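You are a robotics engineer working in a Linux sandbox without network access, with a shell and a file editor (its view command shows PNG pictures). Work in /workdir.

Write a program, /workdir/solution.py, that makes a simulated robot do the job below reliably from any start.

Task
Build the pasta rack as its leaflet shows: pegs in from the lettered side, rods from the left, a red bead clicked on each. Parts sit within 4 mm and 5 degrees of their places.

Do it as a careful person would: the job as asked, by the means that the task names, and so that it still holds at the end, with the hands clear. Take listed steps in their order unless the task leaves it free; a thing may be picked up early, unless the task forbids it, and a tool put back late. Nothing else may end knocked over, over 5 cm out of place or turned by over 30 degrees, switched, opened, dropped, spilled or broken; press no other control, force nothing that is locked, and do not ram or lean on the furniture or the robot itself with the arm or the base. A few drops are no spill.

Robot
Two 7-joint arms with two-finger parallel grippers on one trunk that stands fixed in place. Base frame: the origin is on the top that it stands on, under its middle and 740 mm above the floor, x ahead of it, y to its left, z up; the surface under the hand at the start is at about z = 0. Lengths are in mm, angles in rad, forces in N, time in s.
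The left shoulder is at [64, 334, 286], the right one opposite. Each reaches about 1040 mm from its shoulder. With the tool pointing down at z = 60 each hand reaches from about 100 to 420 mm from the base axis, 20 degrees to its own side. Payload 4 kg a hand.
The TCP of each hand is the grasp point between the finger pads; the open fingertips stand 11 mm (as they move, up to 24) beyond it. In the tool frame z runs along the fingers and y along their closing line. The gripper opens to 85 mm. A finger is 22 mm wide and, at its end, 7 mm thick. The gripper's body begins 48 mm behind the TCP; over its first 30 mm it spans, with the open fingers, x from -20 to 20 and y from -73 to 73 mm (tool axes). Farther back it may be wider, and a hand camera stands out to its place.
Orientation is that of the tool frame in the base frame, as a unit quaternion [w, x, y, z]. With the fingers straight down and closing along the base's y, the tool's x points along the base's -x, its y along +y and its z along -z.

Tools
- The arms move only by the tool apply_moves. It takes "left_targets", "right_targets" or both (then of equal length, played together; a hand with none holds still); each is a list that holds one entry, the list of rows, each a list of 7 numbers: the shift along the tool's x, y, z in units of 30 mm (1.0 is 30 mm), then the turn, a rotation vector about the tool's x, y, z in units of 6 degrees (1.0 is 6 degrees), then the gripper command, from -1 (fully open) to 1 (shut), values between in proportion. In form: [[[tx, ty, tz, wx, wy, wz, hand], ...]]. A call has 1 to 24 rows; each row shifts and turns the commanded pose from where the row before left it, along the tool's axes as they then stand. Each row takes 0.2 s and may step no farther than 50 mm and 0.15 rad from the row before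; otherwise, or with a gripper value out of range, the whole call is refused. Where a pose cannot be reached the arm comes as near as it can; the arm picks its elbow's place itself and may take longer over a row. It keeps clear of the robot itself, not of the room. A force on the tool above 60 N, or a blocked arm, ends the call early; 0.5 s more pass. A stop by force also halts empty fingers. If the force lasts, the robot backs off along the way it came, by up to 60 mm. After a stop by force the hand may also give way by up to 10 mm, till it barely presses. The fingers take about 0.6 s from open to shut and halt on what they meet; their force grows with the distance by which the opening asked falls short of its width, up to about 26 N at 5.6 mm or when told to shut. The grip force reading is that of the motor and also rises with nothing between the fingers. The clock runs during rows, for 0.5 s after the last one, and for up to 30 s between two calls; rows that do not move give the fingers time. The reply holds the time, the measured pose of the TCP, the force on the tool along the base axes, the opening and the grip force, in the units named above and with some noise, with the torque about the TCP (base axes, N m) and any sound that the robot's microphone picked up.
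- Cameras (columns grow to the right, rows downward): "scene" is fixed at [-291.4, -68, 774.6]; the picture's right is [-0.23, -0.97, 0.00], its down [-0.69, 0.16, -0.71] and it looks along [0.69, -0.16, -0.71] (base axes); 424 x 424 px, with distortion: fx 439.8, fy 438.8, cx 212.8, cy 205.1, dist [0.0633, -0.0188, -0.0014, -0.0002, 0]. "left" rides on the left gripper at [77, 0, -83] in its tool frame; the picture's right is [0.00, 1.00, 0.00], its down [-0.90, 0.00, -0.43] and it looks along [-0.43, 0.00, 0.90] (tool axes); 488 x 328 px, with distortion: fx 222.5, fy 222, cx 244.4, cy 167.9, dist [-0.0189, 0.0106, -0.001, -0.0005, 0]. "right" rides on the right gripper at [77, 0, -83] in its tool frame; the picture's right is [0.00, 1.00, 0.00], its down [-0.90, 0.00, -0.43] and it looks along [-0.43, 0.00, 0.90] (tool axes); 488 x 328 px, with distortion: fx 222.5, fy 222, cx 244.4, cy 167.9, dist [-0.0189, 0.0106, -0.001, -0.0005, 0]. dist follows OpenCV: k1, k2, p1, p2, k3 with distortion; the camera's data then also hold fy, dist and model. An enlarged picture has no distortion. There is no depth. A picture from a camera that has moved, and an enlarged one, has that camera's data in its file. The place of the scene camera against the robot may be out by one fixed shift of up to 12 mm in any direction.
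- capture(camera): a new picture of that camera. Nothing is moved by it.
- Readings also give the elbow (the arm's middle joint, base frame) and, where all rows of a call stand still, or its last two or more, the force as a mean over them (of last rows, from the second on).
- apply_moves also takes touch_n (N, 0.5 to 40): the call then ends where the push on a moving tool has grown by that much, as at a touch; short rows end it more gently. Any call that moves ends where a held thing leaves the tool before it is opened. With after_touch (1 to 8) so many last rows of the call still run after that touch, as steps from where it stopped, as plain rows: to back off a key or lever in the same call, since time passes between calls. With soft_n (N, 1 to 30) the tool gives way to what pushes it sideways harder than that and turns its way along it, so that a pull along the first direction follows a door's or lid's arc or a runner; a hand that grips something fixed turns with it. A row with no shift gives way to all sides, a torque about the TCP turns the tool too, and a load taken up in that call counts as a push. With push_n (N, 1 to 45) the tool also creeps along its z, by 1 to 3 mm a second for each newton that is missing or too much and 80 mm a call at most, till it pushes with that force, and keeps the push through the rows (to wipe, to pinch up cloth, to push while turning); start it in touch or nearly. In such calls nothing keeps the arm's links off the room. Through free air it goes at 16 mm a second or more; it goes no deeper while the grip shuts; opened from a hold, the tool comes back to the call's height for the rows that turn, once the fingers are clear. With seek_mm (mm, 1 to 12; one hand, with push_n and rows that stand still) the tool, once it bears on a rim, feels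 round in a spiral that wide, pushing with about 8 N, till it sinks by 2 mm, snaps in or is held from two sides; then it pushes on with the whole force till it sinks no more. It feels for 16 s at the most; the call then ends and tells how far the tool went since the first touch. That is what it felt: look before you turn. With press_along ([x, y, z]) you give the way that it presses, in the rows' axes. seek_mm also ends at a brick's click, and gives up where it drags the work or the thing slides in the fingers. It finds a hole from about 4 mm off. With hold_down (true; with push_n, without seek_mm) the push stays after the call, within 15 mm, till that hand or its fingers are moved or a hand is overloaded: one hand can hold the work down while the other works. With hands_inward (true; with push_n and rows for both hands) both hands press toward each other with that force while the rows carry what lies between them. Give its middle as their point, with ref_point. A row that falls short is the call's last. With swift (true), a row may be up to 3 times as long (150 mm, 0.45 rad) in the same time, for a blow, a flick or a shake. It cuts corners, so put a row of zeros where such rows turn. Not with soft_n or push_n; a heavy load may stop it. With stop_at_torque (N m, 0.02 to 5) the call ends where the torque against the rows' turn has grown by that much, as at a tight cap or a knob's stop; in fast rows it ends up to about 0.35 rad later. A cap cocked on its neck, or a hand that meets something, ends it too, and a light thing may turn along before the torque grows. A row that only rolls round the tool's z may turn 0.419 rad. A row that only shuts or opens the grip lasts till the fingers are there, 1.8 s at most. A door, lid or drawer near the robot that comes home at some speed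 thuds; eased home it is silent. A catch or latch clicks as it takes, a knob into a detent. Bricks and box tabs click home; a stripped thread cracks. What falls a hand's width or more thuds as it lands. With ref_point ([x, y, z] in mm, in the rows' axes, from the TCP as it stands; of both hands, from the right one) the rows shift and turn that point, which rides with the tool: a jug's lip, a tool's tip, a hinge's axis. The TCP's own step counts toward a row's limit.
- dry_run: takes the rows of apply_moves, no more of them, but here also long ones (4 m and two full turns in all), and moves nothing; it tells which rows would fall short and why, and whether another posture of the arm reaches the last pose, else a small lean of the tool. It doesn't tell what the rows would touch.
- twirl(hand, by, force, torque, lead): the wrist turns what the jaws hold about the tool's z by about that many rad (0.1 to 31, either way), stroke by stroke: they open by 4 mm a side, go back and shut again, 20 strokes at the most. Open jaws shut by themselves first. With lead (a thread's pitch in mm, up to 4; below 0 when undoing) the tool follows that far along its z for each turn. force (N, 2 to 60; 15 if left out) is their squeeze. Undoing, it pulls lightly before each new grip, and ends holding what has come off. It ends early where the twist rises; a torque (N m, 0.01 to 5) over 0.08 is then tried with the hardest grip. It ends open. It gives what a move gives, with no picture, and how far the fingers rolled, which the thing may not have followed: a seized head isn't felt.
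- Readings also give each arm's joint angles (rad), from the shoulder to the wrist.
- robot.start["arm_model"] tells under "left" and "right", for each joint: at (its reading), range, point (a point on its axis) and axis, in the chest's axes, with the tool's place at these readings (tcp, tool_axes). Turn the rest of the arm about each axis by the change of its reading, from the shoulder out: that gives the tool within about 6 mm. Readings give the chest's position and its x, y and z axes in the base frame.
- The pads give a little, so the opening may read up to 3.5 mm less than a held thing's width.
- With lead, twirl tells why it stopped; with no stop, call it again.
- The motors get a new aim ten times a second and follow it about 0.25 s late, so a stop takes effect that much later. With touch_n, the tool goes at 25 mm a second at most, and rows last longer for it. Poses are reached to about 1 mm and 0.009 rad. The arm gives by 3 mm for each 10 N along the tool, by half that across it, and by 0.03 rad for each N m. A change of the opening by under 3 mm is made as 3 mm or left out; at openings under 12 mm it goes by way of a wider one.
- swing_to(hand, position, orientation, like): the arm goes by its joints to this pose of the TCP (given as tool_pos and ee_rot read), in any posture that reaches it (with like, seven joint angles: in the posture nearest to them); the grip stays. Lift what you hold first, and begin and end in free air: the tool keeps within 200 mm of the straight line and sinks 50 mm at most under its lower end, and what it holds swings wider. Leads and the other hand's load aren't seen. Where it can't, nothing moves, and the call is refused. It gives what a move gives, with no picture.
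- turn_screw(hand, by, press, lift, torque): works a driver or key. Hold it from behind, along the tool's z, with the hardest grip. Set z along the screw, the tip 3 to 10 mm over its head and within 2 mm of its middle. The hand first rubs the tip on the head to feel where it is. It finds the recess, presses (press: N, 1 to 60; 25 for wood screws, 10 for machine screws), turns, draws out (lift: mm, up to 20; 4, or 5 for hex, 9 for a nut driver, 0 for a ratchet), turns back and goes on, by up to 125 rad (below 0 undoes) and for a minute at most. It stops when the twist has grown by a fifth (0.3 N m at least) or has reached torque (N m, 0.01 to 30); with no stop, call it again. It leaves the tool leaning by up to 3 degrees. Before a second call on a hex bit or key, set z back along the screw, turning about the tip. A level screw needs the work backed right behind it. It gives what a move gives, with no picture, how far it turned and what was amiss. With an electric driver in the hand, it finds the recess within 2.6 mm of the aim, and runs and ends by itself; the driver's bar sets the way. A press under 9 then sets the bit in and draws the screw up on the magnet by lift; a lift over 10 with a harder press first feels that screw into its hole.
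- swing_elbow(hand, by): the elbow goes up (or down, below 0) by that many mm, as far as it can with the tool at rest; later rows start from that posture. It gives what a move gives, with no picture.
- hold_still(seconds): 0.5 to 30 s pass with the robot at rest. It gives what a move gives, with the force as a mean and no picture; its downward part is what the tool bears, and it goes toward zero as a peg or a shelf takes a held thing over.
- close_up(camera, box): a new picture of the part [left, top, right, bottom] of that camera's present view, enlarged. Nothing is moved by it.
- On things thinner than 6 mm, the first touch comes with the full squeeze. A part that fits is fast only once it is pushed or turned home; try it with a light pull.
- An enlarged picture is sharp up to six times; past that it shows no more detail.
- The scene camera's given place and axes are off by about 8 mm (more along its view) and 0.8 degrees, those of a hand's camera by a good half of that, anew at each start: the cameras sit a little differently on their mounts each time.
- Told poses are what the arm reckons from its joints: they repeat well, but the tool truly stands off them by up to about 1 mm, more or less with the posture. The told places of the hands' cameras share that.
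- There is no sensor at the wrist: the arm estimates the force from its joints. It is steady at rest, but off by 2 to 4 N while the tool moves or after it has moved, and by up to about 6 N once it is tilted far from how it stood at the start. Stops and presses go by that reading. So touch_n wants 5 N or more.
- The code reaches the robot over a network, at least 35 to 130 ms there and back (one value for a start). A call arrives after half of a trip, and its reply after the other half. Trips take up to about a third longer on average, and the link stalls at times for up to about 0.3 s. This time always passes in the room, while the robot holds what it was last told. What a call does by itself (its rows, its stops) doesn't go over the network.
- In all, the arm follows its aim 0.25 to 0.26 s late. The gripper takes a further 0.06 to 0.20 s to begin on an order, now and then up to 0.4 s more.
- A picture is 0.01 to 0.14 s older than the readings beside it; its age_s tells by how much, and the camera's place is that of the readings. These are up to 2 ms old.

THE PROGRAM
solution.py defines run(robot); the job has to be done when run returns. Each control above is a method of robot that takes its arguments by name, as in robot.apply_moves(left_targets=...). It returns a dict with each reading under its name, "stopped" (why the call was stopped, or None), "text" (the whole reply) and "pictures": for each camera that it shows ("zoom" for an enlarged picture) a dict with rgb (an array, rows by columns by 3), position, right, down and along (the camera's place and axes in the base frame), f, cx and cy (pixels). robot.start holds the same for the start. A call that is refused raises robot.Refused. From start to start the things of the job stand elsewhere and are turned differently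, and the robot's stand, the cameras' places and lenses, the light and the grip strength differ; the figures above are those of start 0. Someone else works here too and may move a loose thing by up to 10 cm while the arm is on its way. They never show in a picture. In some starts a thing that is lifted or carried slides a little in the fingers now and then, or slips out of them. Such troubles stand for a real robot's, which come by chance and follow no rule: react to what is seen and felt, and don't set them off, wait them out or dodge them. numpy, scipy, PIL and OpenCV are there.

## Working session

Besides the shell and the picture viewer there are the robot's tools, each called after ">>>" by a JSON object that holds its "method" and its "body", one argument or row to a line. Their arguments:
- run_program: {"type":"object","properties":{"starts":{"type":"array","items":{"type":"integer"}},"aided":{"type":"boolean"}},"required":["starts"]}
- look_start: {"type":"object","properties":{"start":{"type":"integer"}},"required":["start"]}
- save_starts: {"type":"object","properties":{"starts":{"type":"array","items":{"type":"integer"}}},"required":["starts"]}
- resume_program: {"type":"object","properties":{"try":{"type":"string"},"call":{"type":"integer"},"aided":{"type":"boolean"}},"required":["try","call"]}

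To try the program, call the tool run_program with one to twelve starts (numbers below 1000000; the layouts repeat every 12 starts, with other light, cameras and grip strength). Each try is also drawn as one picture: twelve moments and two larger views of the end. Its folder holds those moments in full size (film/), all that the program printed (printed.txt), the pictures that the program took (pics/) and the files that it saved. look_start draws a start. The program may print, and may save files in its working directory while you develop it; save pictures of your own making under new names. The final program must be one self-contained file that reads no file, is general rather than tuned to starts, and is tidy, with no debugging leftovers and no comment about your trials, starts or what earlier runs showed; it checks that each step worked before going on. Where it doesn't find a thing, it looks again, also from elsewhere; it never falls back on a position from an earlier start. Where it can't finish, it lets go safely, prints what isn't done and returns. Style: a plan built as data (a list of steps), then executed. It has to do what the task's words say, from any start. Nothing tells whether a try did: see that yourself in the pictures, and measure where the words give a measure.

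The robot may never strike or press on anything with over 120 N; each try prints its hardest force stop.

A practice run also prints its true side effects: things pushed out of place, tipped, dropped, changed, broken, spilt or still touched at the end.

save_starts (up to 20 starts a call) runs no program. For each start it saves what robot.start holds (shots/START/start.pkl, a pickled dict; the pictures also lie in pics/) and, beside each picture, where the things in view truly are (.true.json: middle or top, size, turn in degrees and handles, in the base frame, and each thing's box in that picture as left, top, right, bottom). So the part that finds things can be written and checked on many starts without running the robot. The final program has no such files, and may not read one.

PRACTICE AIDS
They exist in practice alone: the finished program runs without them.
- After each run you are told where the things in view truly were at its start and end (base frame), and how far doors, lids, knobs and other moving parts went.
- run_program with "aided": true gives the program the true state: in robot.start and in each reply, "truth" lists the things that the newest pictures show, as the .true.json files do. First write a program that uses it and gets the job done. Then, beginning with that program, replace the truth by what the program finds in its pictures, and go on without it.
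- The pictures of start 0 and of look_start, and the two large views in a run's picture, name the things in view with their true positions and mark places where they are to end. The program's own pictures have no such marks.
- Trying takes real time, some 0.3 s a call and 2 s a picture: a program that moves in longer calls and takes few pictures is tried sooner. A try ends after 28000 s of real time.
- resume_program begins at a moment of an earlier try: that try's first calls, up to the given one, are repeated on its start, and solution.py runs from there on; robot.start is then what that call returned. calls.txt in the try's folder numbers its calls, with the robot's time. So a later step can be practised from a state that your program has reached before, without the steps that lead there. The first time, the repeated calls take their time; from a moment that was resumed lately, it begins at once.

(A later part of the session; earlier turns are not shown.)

```bash
cd /workdir && ls && wc -l src/*.py dev/*.py && cat dev/build.sh && cat dev/proto.py dev/notes.py dev/y1.py dev/lib.py
```

```text
__pycache__
dev
pics
runs
shots
solution.py
src
start0
    94 src/a_geometry.py
   122 src/b_shapes.py
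    83 src/b_shapes2.py
   236 src/c_fit.py
   284 src/d_arms.py
   288 src/e_rig.py
   370 src/f_plan.py
   197 src/g_chart.py
   140 src/h_work.py
   197 src/i_survey.py
   301 src/j_fit.py
   192 src/k_build.py
    56 dev/base.py
    27 dev/dims.py
    21 dev/dims2.py
    27 dev/footdims.py
    22 dev/handgrid.py
    30 dev/layouts.py
    78 dev/lib.py
    11 dev/mont.py
    22 dev/notes.py
    28 dev/ortho0.py
    93 dev/proto.py
    15 dev/t_arm.py
    13 dev/x1.py
    16 dev/x10.py
    17 dev/x11.py
     9 dev/x12.py
    14 dev/x13.py
    20 dev/x14.py
    10 dev/x15.py
    28 dev/x2.py
    10 dev/x3.py
     6 dev/x4.py
    20 dev/x5.py
    29 dev/x6.py
    16 dev/x7.py
    28 dev/x8.py
     6 dev/x9.py
     7 dev/y1.py
  3183 total
#!/bin/bash
# build.sh [extra files]: joins the sources into solution.py
cd /workdir; cat src/*.py "$@" > solution.py; python3 -m py_compile solution.py

import pickle,time
np.set_printoptions(precision=2, suppress=True, linewidth=170)
def lying(kind,x,y,yaw):
    # truth convention: z axis of the part lies along (sin yaw, -cos yaw)
    d=np.array([np.sin(np.radians(yaw)),-np.cos(np.radians(yaw)),0])
    mid,z={'post':(115,9),'peg':((PEG_SHANK-PEG_HEAD)/2,8),'rod':((ROD_SHAFT-ROD_HEAD)/2,18.5)}[kind]
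    return Thing(kind,facing(np.array([x,y,z])-d*mid,d,Z))
def start10(rig):
    t=[Thing('foot',on_table(283.5,57.5,-93.8)),lying('post',521,-237,92+90*0),lying('post',460,-289,92),Thing('bar',on_table(393,-183,2)),Thing('bar',on_table(334,-255,-6)),
       lying('peg',249,-380,85),lying('peg',324,-465,108)]+[lying('rod',x,392.4,0) for x in (257,303,349,395,441)]+[Thing('bead',on_table(x,y,0)) for x,y in [(257,-128),(88,-181),(146,-208),(142,-350),(133,-302)]]
    for p in t[1:3]:
        m=p.middle; p.T=moved(turn(Z,-90)@moved(p.T,-m),m)
    t.append(Thing('leaflet',on_table(615,80,0),Shape().bulk((0,0,133),(200,470,266))))
    t.append(Thing('rest',on_table(349,401,0),Shape().bulk((0,80,7),(220,14,14)).bulk((0,-80,7),(220,14,14)).bulk((0,0,4),(20,160,8))))
    rig.things=t; rig.walls=[(X,740),(-Y,720)]; rig.edges=[(-X,55),(Y,750)]
    rig.mounts['left'].pivot=twist(np.array([1.64,0.88,15.63,0.17,-0.35,-0.16]))
    rig.mounts['right'].pivot=twist(np.array([3.98,-0.74,-2.97,-0.36,0.15,-0.23]))
    return t
def watch(rig,hand,target,along,dist,downs=None):
    ways=[]
    sp=rig.space(hand,load=rig.load[hand],partner=rig.body(other(hand)))
    for d in downs or [X,-X,Y,-Y]:
        if np.linalg.norm(np.cross(unit(d),unit(along)))<.3: continue
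        w=rig.way(hand,[rig.viewpoint(hand,np.array(target,float),along,dist,np.array(d,float))],sp)
        if w: ways.append(w)
    if not ways: print('no view',target,along); return False
    rig.travel(min(ways,key=lambda w:w.cost)); rig.call('hold_still',seconds=.5); return True
def vdump(v):
    d=dict(v.__dict__); d['mount']=v.mount.T; d.pop('slack'); d['blurred']={}; return d

def packed(r):
    r=dict(r)
    if r.get('pictures'): r['pictures']={k:dict(p,rgb=cv2.imencode('.png',np.asarray(p['rgb']),[cv2.IMWRITE_PNG_COMPRESSION,1])[1].tobytes()) for k,p in r['pictures'].items()}
    return r
def unpacked(r):
    if isinstance(r,dict) and r.get('pictures'): r['pictures']={k:dict(p,rgb=cv2.imdecode(np.frombuffer(p['rgb'],np.uint8),1)) for k,p in r['pictures'].items()}
    return r
class Counted:
    def __init__(s,robot,n=0):
        s.r=robot; s.n=n; s.start=robot.start; s.Refused=robot.Refused; s.f=None
        if False: s.f=open('tape.pkl','wb'); pickle.dump(packed(robot.start),s.f)
    def __getattr__(s,name):
        f=getattr(s.r,name)
        def g(**k):
            s.n+=1
            try: r=f(**k)
            except s.Refused as e:
                if s.f: pickle.dump((name,k,str(e)),s.f); s.f.flush()
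                raise
            if s.f: pickle.dump((name,k,packed(r)),s.f); s.f.flush()
            return r
        return g
class Tape:
    offline=True
    class Refused(Exception): pass
    def __init__(s,run):
        import glob
        s.f=open(glob.glob('/workdir/runs/%s*/tape.pkl'%run)[0],'rb'); s.start=unpacked(pickle.load(s.f))
    def __getattr__(s,name):
        def g(**k):
            n,kk,r=pickle.load(s.f); assert n==name,(n,name)
            if isinstance(r,str): raise s.Refused(r)
            return unpacked(r)
        return g
def say(rig,tag,hand):
    r=rig.reading
    txt=[l for l in r['text'].splitlines() if not l.startswith(('left_','right_','chest','clock','stopped')) and 'joints allow' not in l]
    print('#%d %s t=%.1f pos'%(rig.robot.n,tag,r['clock']),rig.tool(hand)[:3,3],'F',rig.force(hand),'M',r[hand+'_moment'],'open',rig.opening(hand),r[hand+'_grasp_force'],'|',r['stopped'],'|',txt)
def save(rig,tag,**more):
    st=dict(start=rig.robot.start,things=[(t.kind,t.T) for t in rig.things],aim=rig.aim,asked=rig.asked,
            load={h:l and (rig.things.index(l[0]),l[1]) for h,l in rig.load.items()},n=rig.robot.n,more=more,reading={k:v for k,v in rig.reading.items() if k!='pictures'})
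    pickle.dump(st,open('ck_%s.pkl'%tag,'wb')); print('CHECKPOINT',tag,rig.robot.n)
def begin(robot,ck=None):
    robot=Counted(robot)
    if ck:
        st=pickle.load(open(ck,'rb')); robot.start=st['start']; robot.n=st['n']
    rig=Rig(robot); t=start10(rig)
    if ck:
        for a,(k,T) in zip(t,st['things']): a.T=T
        rig.aim,rig.asked,rig.reading=st['aim'],st['asked'],st['reading']
        rig.load={h:l and (t[l[0]],l[1]) for h,l in st['load'].items()}
    return rig,t
def draw(sights,sc=2,gamma=1):
    v=sights[0].view
    im=cv2.resize((255*(v.rgb/255.)**gamma).astype(np.uint8),None,fx=sc,fy=sc,interpolation=cv2.INTER_CUBIC)
    for s in sights:
        p,_,_=s.outline()
        for u in v.pixels(carry(s.place(),p)): cv2.circle(im,tuple(int(a) for a in ((u+.5)*sc-.5)*16),16,(0,255,0),-1,cv2.LINE_AA,4)
    return im

def overlay(rig,sights,tag): cv2.imwrite('ov_%03d_%s.png'%(rig.robot.n,tag),draw(sights)[...,::-1])



RIG=[None]; LOG=[None]
def log(*a):
    if LOG[0]: print(*a,file=LOG[0],flush=True)
    else: print(*a)
def say(rig,tag,hand):
    r=rig.reading
    txt=[l for l in r['text'].splitlines() if not l.startswith(('left_','right_','chest','clock','stopped')) and 'joints allow' not in l]
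    log('#%d %s t=%.1f pos'%(rig.robot.n,tag,r['clock']),rig.tool(hand)[:3,3],'F',rig.force(hand),'open',rig.opening(hand),r[hand+'_grasp_force'],'|',r['stopped'],'|',txt)
def note(tag,a,b=None,c=None,r=None):
    rig=RIG[0]
    if b is None: log('#%d'%(rig.robot.n if rig else 0),tag,a)
    elif tag=='cand': log('  %s %s mid'%('+' if r[1] else '-',a.kind),a.middle.round(1),'yaw %.1f mark %.2f score %.2f sup %.2f %.2f'%(heading(a.T[:3,0] if a.T[2,2]>.9 else a.T[:3,2]),b,c,*r[0][:2]))
    elif tag=='calibrated':
        log('calibrated',untwist(a.T),'sup %.2f %.2f'%r[:2],' '.join('%s%d'%(s.view.hand[0],100*np.mean((np.abs(s.errors())<1.2)*(s.trust>.3))) for s in b))
        for h,m in c.items(): log('   ',h,m.d,m.doubt)
    elif isinstance(b,(Sight,list)):
        if rig: overlay(rig,b if isinstance(b,list) else [b],tag+'_'+a)
        log('#%d %s %s sup %.2f %.2f n %d'%(rig.robot.n if rig else 0,tag,a,*r),c.d,'WIDE'*int(c.leeway.max()>9))
    elif c is not None: log('#%d'%a.robot.n,tag,b,a.joints(b),'->',c,a.tool(b)[:3,3],a.arms[b].tool(c[None])[0,:3,3])
    else: say(a,tag,b)
def run(robot):
    robot=Counted(robot); rig=Rig(robot); RIG[0]=rig; LOG[0]=open('log.txt','w'); S=Surveyor(rig); t0=time.process_time()
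    try: S.survey()
    finally:
        print([(round(heading(n)),round(o)) for n,o in rig.edges],'cpu %.0f'%(time.process_time()-t0),[S.missing(k) for k in STOCK if S.missing(k)])
        pickle.dump((robot.start,[vdump(v) for v in S.views],rig.reading),open('views.pkl','wb'))
        pickle.dump(dict(things=[(t.kind,t.T) for t in rig.things],walls=rig.walls,edges=rig.edges,mounts={h:m.d for h,m in rig.mounts.items()}),open('world.pkl','wb'))
import glob,pickle,sys,time,json
for _f in sorted(glob.glob('/workdir/src/*.py')): exec(compile(open(_f).read(),_f,'exec'))
np.set_printoptions(precision=2, suppress=True, linewidth=170)
def draw(sights,sc=2,gamma=1):
    v=sights[0].view
    im=cv2.resize((255*(v.rgb/255.)**gamma).astype(np.uint8),None,fx=sc,fy=sc,interpolation=cv2.INTER_CUBIC)
    for s in sights:
        p,_,_=s.outline()
        for u in v.pixels(carry(s.place(),p)): cv2.circle(im,tuple(int(a) for a in ((u+.5)*sc-.5)*16),16,(0,255,0),-1,cv2.LINE_AA,4)
        if hasattr(s,'target'):
            for u,e in zip(s.target,s.errors()):
                if abs(e)>1: cv2.circle(im,tuple(int(a) for a in ((u+.5)*sc-.5)*16),16,(255,0,255),-1,cv2.LINE_AA,4)
    return im
def mont(ims,cols,out='/tmp/m.png'):
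    h=max(i.shape[0] for i in ims);w=max(i.shape[1] for i in ims)
    m=np.zeros((h*(-(-len(ims)//cols)),w*cols,3),np.uint8)
    for k,i in enumerate(ims): m[k//cols*h:k//cols*h+i.shape[0],k%cols*w:k%cols*w+i.shape[1]]=i if i.ndim==3 else i[...,None]
    cv2.imwrite(out,m[...,::-1])
def dimfit(sights,looses,make,dims,names,reaches=(2,1,1,.7,.7),sig=3):
    """joint fit of poses and dimensions (dev only)"""
    dims=np.array(dims,float)
    for reach in reaches:
        for s in sights: s.shape=make(dims)[s.key]
        fit(sights,looses,(reach,))
        for s in sights: s.match(reach)
        free=[(l,k) for l in looses for k in range(6) if l.leeway[k]>0]
        err=lambda: np.concatenate([s.errors() for s in sights]); e=err(); J=[]
        for l,k in free:
            l.d[k]+=.01;J.append((err()-e)/.01);l.d[k]-=.01
        for k in range(len(dims)):
            d=dims.copy();d[k]+=.002;new=make(d);col=[]
            for s in sights:
                eye=inv(s.place())[:3,3]
                P=np.vstack([new[s.key].marks[:,:3],new[s.key].outline(eye)[0]])
                if not len(s.points): continue
                from scipy.spatial import cKDTree
                idx=cKDTree(P).query(s.points)[1]; old=s.points; e0=s.errors(); ok=np.linalg.norm(P[idx]-old,axis=1)<.01
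                s.points=P[idx]; col.append((s.errors()-e0)/.002*ok); s.points=old
            J.append(np.concatenate(col))
        J=np.array(J).T; lee=np.r_[[l.leeway[k] for l,k in free],[sig]*len(dims)]; now=np.r_[[l.d[k] for l,k in free],np.zeros(len(dims))]
        sc=np.concatenate([np.full(len(s.points),s.scale) for s in sights]);tr=np.concatenate([s.trust for s in sights]); st=np.zeros(len(lee))
        for sh in (1,.6,.4,.3,.25):
            w=tr/(1.5+.6*sc)**2/(1+((e+J@st)/np.maximum(sh*reach*sc,.6))**2)**2
            H=J.T@(J*w[:,None])+np.diag(lee**-2); st=-np.linalg.solve(H,J.T@(w*e)+now/lee**2)
        for (l,k),c in zip(free,st): l.d[k]+=c
        dims+=st[len(free):]
    for s in sights: s.shape=make(dims)[s.key]
    print('support',fit(sights,looses,(.7,)))
    for n,d,s in zip(names,dims,np.sqrt(np.diag(np.linalg.inv(H)))[len(free):]): print('  %s %.2f +- %.2f'%(n,d,s))
    return dims
def vload(d):
    v=View.__new__(View); v.__dict__.update(d); v.mount=Loose(d['mount'],[0]*6); v.slack=Loose(np.eye(4),(0.3,0.3,0.3,.06,.06,.06)); return v
def picload(path):
    p=json.load(open(path+'.json')); p['rgb']=cv2.imread(path+'.png')[...,::-1].copy(); return p
class Shot:
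    Refused=Exception
    def __init__(s,n): s.start=pickle.load(open('/workdir/shots/%d/start.pkl'%n,'rb'))
exec(open('/workdir/dev/notes.py').read())
class Stub:
    Refused=Exception; n=0
    def __init__(s,start): s.start=start
def load_views(path):
    start,dumps,reading=pickle.load(open(path,'rb')); rig=Rig(Stub(start)); rig.reading=reading; views=[]
    for d in dumps:
        v=vload(d); v.mount=rig.mounts[v.hand]; views.append(v)
    return rig,views
def chartpic(views,things,z=16):
    sh,w=layer(views,z); im=np.dstack([sh[...,1]*255,sh[...,0]*255,(w>0)*120]).astype(np.uint8); im=cv2.resize(im,None,fx=2,fy=2)
    for t in things:
        for c,h in t.shape.boxes:
            p=carry(t.T,c+h*np.array(list(itertools.product((-1,1),repeat=3))))[:,:2]
            cv2.polylines(im,[cv2.convexHull((((p-CORNER)/CELL+.5)*2)[:,::-1].astype(np.int32))],True,(0,200,0),1)
    return im[::-1,::-1]
def load_world(d,views=True):
    w=pickle.load(open(d+'/world.pkl','rb')); rig,vs=load_views(d+'/views.pkl')
    for h,m in w['mounts'].items(): rig.mounts[h].d[:]=m
    rig.things=[Thing(k,T) for k,T in w['things']]; rig.walls,rig.edges=w['walls'],w['edges']
    return rig,vs
```

```bash
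cd /workdir && cat src/a_geometry.py src/b_shapes.py src/b_shapes2.py
```

```text
"""Builds the pasta rack: posts, pegs, cross bars, rods and beads, in the leaflet's order.

Lengths are in mm and poses are 4 x 4 matrices. In the foot's frame x runs from left to right
as seen from the lettered side, y away from that side and z up.
"""
import itertools
from collections import Counter, namedtuple

import cv2
import numpy as np
from scipy.spatial.transform import Rotation

HANDS = ("left", "right")
X, Y, Z = np.eye(3)
NO_BALLS = np.zeros((0, 4))


class Trouble(Exception):
    """A step went wrong in a way that another attempt may mend."""


# ------------------------------------------------------------------ geometry

def unit(v):
    v = np.asarray(v, float)
    return v / np.linalg.norm(v, axis=-1, keepdims=True)


def pose(position=(0, 0, 0), axes=None):
    T = np.eye(4)
    T[:3, 3] = position
    if axes is not None:
        T[:3, :3] = axes
    return T


def shift(x=0.0, y=0.0, z=0.0):
    return pose((x, y, z))


def turn(axis, degrees):
    return pose(axes=cv2.Rodrigues(np.asarray(axis, float) * np.radians(degrees))[0])


def twist(d):
    """The pose for three shifts and a rotation vector in degrees."""
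    return pose(d[:3], cv2.Rodrigues(np.radians(d[3:]))[0])


def untwist(T):
    return np.r_[T[:3, 3], np.degrees(Rotation.from_matrix(T[:3, :3]).as_rotvec())]


def inv(T):
    return pose(-T[:3, :3].T @ T[:3, 3], T[:3, :3].T)


def carry(T, points):
    return np.asarray(points, float) @ T[:3, :3].T + T[:3, 3]


def moved(T, by):
    """T shifted along the base's axes."""
    return pose(by) @ T


def facing(position, z, x):
    """A pose with its z along z and its x as near to x as can be."""
    z = unit(z)
    x = unit(x - z * np.dot(x, z))
    return pose(position, np.column_stack([x, np.cross(z, x), z]))


def between(A, B, share):
    d = untwist(inv(A) @ B)
    return A @ twist(d * share)


def apart(A, B):
    """Distance in mm and angle in degrees from one pose to another."""
    d = untwist(inv(A) @ B)
    return np.linalg.norm(d[:3]), np.linalg.norm(d[3:])


def heading(v):
    return np.degrees(np.arctan2(v[1], v[0]))


def on_table(x, y, yaw, z=0.0):
    return shift(x, y, z) @ turn(Z, yaw)


def other(hand):
    return HANDS[1 - HANDS.index(hand)]


# ------------------------------------------------------------------ the parts' shapes

class Shape:
    """A wire model of blocks, holes and turned parts, with boxes that stand for its bulk.

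    Each of its marks is a point on an edge: place, tangent, the normals of the two faces that
    meet there, the edge's rounding, whether it shows only in outline, and the edge's number.
    """

    def __init__(self, spacing=3.0):
        self.spacing, self.boxes, self.solid, self.rounds = spacing, [], [], []
        self.marks, self.flanks = np.zeros((0, 15)), np.zeros((0, 5))

    def mark(self, points, tangents, side_a, side_b, rounding=0.0, smooth=False):
        number = self.marks[-1, 14] + 1 if len(self.marks) else 0
        columns = [np.broadcast_to(c, points.shape) for c in (points, tangents, side_a, side_b, (rounding, smooth, number))]
        self.marks = np.vstack([self.marks, np.hstack(columns)])
        return self

    def edge(self, a, b, side_a, side_b, rounding=0.0):
        count = max(4, int(np.linalg.norm(b - a) / self.spacing))
        shares = (np.arange(count)[:, None] + 0.8) / (count + 0.6)
        return self.mark(a + (b - a) * shares, unit(b - a), side_a, side_b, rounding)

    def bulk(self, centre, size):
        self.boxes.append((np.array(centre, float), np.array(size, float) / 2))
        return self

    def block(self, centre, size, rounding=0.0, skip=lambda middle: False):
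        centre, half = self.bulk(centre, size).boxes[-1]
        self.solid.append((centre, half - rounding - 0.1))
        for k, a, b in itertools.product(range(3), (-1, 1), (-1, 1)):
            along, side_a, side_b = np.eye(3)[k], a * np.eye(3)[(k + 1) % 3], b * np.eye(3)[(k + 2) % 3]
            middle = centre + (half - rounding) * (side_a + side_b)
            if not skip(middle):
                self.edge(middle - half * along, middle + half * along, side_a, side_b, rounding)
        return self

    def window(self, centre, half_a, half_b, normal):
        """The rim of a rectangular opening in a face."""
        for (a, b), side in itertools.product(((half_a, half_b), (half_b, half_a)), (-1, 1)):
            self.edge(centre + side * a - b, centre + side * a + b, normal, normal)
        return self

    def hole(self, centre, normal, radius):
        outward = circle(radius) @ facing(centre, normal, np.roll(np.abs(normal), 1))[:3, :3].T
        return self.mark(centre + radius * outward, np.cross(normal, outward), normal, normal)

    def turned(self, profile):
        """A part turned about z; profile holds (radius, z, sharp) from its lower to its upper end."""
        points = np.array([(0, profile[0][1])] + [p[:2] for p in profile] + [(0, profile[-1][1])], float)
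        normals = unit(np.diff(points, axis=0)[:, ::-1] * (1, -1))
        for k, (radius, z, sharp) in enumerate(profile):
            outward = circle(radius)
            faces = [n[0] * outward + n[1] * Z for n in normals[k:k + 2]]
            if normals[k, 0] * normals[k + 1, 1] > normals[k, 1] * normals[k + 1, 0]:
                self.mark(radius * outward + z * Z, np.cross(Z, outward), *faces, smooth=not sharp)
        for k, (a, b, normal) in enumerate(zip(points, points[1:], normals)):
            if normal[0] > 0.1:
                count = int(np.linalg.norm(b - a) / self.spacing) + 2
                line = a + (b - a) * (np.arange(count)[:, None] + 0.5) / count
                self.flanks = np.vstack([self.flanks, np.column_stack([line, np.tile((*normal, -1 - k), (count, 1))])])
        return self

    def round_bulk(self, radius, low, high):
        self.rounds.append((radius, low, high))
        return self.bulk((0, 0, (low + high) / 2), (2 * radius, 2 * radius, high - low))

    def outline(self, eye):
        """Points, tangents and edge numbers of all that shows from the eye."""
        marks = self.marks
        to_eye = unit(eye - marks[:, :3])
        a, b = marks[:, 6:9], marks[:, 9:12]
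        facing_a, facing_b = (to_eye * a).sum(1), (to_eye * b).sum(1)
        rim = facing_a * facing_b < 0
        outward = unit(np.where(rim[:, None], a * np.abs(facing_b)[:, None] + b * np.abs(facing_a)[:, None], a + b))
        shows = rim | ((np.minimum(facing_a, facing_b) > 0.15) & (marks[:, 13] == 0))
        parts = [np.column_stack([marks[:, :3] + marks[:, 12:13] * outward, marks[:, 3:6], marks[:, 14]])[shows]]
        radius, z, across, along, number = self.flanks.T
        cosine = (radius - along * (eye[2] - z) / across) / max(np.hypot(eye[0], eye[1]), 1e-6)
        for side in (-1, 1):
            angle = np.arctan2(eye[1], eye[0]) + side * np.arccos(np.clip(cosine, -1, 1))
            c, s = np.cos(angle), np.sin(angle)
            parts.append(np.column_stack([radius * c, radius * s, z, -along * c, -along * s, across,
                                          number + side / 4])[np.abs(cosine) < 1])
        marks = np.vstack(parts)
        points, keep = marks[:, :3], np.ones(len(marks), bool)
        for centre, half in self.solid:
            keep &= ~behind_box(eye, points, centre, half)
        for radius, low, high in self.rounds:
            for z in np.linspace(low + 3, high - 0.3, 6):
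                share = (z - eye[2]) / (points[:, 2] - eye[2] + 1e-9)
                crossing = eye[:2] + share[:, None] * (points[:, :2] - eye[:2])
                keep &= ~((share > 0) & (share < 0.97) & (np.linalg.norm(crossing, axis=1) < radius - 0.5))
        return points[keep], marks[keep, 3:6], marks[keep, 6]


def circle(radius):
    angle = np.linspace(0, 2 * np.pi, max(20, int(4 * radius)), endpoint=False)
    return np.column_stack([np.cos(angle), np.sin(angle), 0 * angle])


def corners(shape):
    signs = np.array(list(itertools.product((-1, 1), repeat=3)))
    return np.vstack([centre + half * signs for centre, half in shape.boxes])


def tip_reach(opening):
    """How far the fingertips stand beyond the TCP."""
    return 24 - 57 + np.sqrt(57 ** 2 - (opening / 2 - 5.5) ** 2)


def finger_shape(opening):
    shape, tip, pad = Shape().bulk((0, 0, -75), (40, 84, 54)), tip_reach(opening), opening / 2
    for side in (-1, 1):
        shape.bulk((0, side * (pad + 4), tip - 19), (22, 8, 40))
        shape.bulk((0, side * (pad + 8), tip - 24), (22, 16, 38))
        shape.bulk((0, side * (pad + 20), tip - 46), (38, 40, 22))
        shape.bulk((0, side * (pad / 2 + 40), tip - 72), (38, 80 - pad, 34))
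    return shape


PLATE, SOCKET_X, SOCKET_FLOOR, SOCKET_TOP, SOCKET_SIDE, PEG_Z = 18.0, 115.0, 20.0, 54.0, 27.0, 39.0
POST_LENGTH, POST_HOLE = 230.0, 20.0
BAR_HEIGHT, BAR_SIDE, BAR_HOLE_Z, BAR_SINK = 43.0, 14.0, 31.0, 18.0
BAR_HOLES = (-88.0, -44.0, 0.0, 44.0, 88.0)
PEG_HEAD, PEG_SHANK, ROD_HEAD, ROD_SHAFT, BEAD_LENGTH, BEAD_SINK = 24.0, 54.0, 18.0, 271.0, 21.0, 12.0


def foot_shape(rounding=1.5, socket_rounding=0.5):
    shape = Shape().block((0, 0, PLATE / 2), (300, 130, PLATE), rounding)
    for x in (-SOCKET_X, SOCKET_X):
        shape.block((x, 0, (PLATE + SOCKET_TOP) / 2), (42, 2 * SOCKET_SIDE, SOCKET_TOP - PLATE), socket_rounding,
                    skip=lambda middle: middle[2] < PLATE + 2)
        shape.window(np.array([x, 0, SOCKET_TOP - 0.2]), 9.35 * X, 15.3 * Y, Z)
        for side in (-1, 1):
            shape.hole(np.array([x, side * SOCKET_SIDE, PEG_Z]), side * Y, 3.6)
    return shape


def post_shape(rounding=1.0):
    shape = Shape().block((0, 0, POST_LENGTH / 2), (18, 30, POST_LENGTH), rounding)
    for side in (-1, 1):
        shape.hole(np.array([0, side * 15, POST_HOLE]), side * Y, 4.2)
    return shape


def bar_shape():
    shape = Shape().block((0, 0, BAR_HEIGHT / 2), (2 * BAR_SIDE, 210, BAR_HEIGHT))
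    for y, side in itertools.product(BAR_HOLES, (-1, 1)):
        shape.hole(np.array([side * BAR_SIDE, y, BAR_HOLE_Z]), side * X, 5.45)
    return shape


def pin_shape(head_radius, head, dome, radius, length, tip_radius, chamfer, spacing):
    """A peg or rod along z, with its origin where the head meets the shaft."""
    profile = [(head_radius - dome, -head, 0), (head_radius - 0.3 * dome, 0.3 * dome - head, 0), (head_radius, dome - head, 0),
               (head_radius, 0, 1), (radius, 0, 0), (radius, length - chamfer, 0), (tip_radius, length, 0)]
    return Shape(spacing).turned(profile).round_bulk(head_radius, -head, 0).round_bulk(radius, 0, length)


def bead_shape():
    """A bead along z, with its origin in the mouth of its hole."""
    profile = [(11, 0, 1), (11, BEAD_LENGTH - 3, 0), (10.1, BEAD_LENGTH - 0.9, 0), (8, BEAD_LENGTH, 0)]
    return Shape(1.5).turned(profile).round_bulk(11, 0, BEAD_LENGTH)


def rest_shape():
    """The stand on which the rods come, two rails and a spine; the rods lie along x."""
    shape = Shape(6).block((-80, 0, 7), (14, 220, 14)).block((80, 0, 7), (14, 220, 14))
    return shape.bulk((0, 0, 4), (160, 20, 8))


def leaflet_shape(width=420, depth=193, height=265, lean=150):
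    """A folded card whose printed face looks toward -y and leans back."""
    shape, end = Shape(12), width / 2 * X
    hems, ridge = np.outer((-depth / 2, depth / 2), Y), np.array([0, lean - depth / 2, height])
    for low in np.arange(8) / 8:
        front, back = (hems + low * (ridge - hems))[:, 1]
        shape.bulk((0, (front + back) / 2, (low + 1 / 16) * height), (width, back - front, height / 8))
    for hem, side in zip(hems, (1, -1)):
        normal = side * unit(np.cross(X, ridge - hem))
        for a, b in ((hem - end, hem + end), (hem - end, ridge - end), (hem + end, ridge + end), (ridge - end, ridge + end)):
            shape.edge(a, b, normal, normal)
    return shape


SHAPES = {"foot": foot_shape(), "post": post_shape(), "bar": bar_shape(), "bead": bead_shape(),
          "rest": rest_shape(), "leaflet": leaflet_shape(),
          "peg": pin_shape(8, PEG_HEAD, 2, 3, PEG_SHANK, 1.9, 3, 1.5),
          "rod": pin_shape(10, ROD_HEAD, 4, 5, ROD_SHAFT, 3, 2.5, 4)}


class Thing:
    """Something on the table: its kind, its shape and where it was last seen."""

    def __init__(self, kind, T, shape=None):
        self.kind, self.T, self.shape = kind, T, shape or SHAPES[kind]

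    @property
    def middle(self):
        points = corners(self.shape)
        return carry(self.T, (points.min(0) + points.max(0)) / 2)
```

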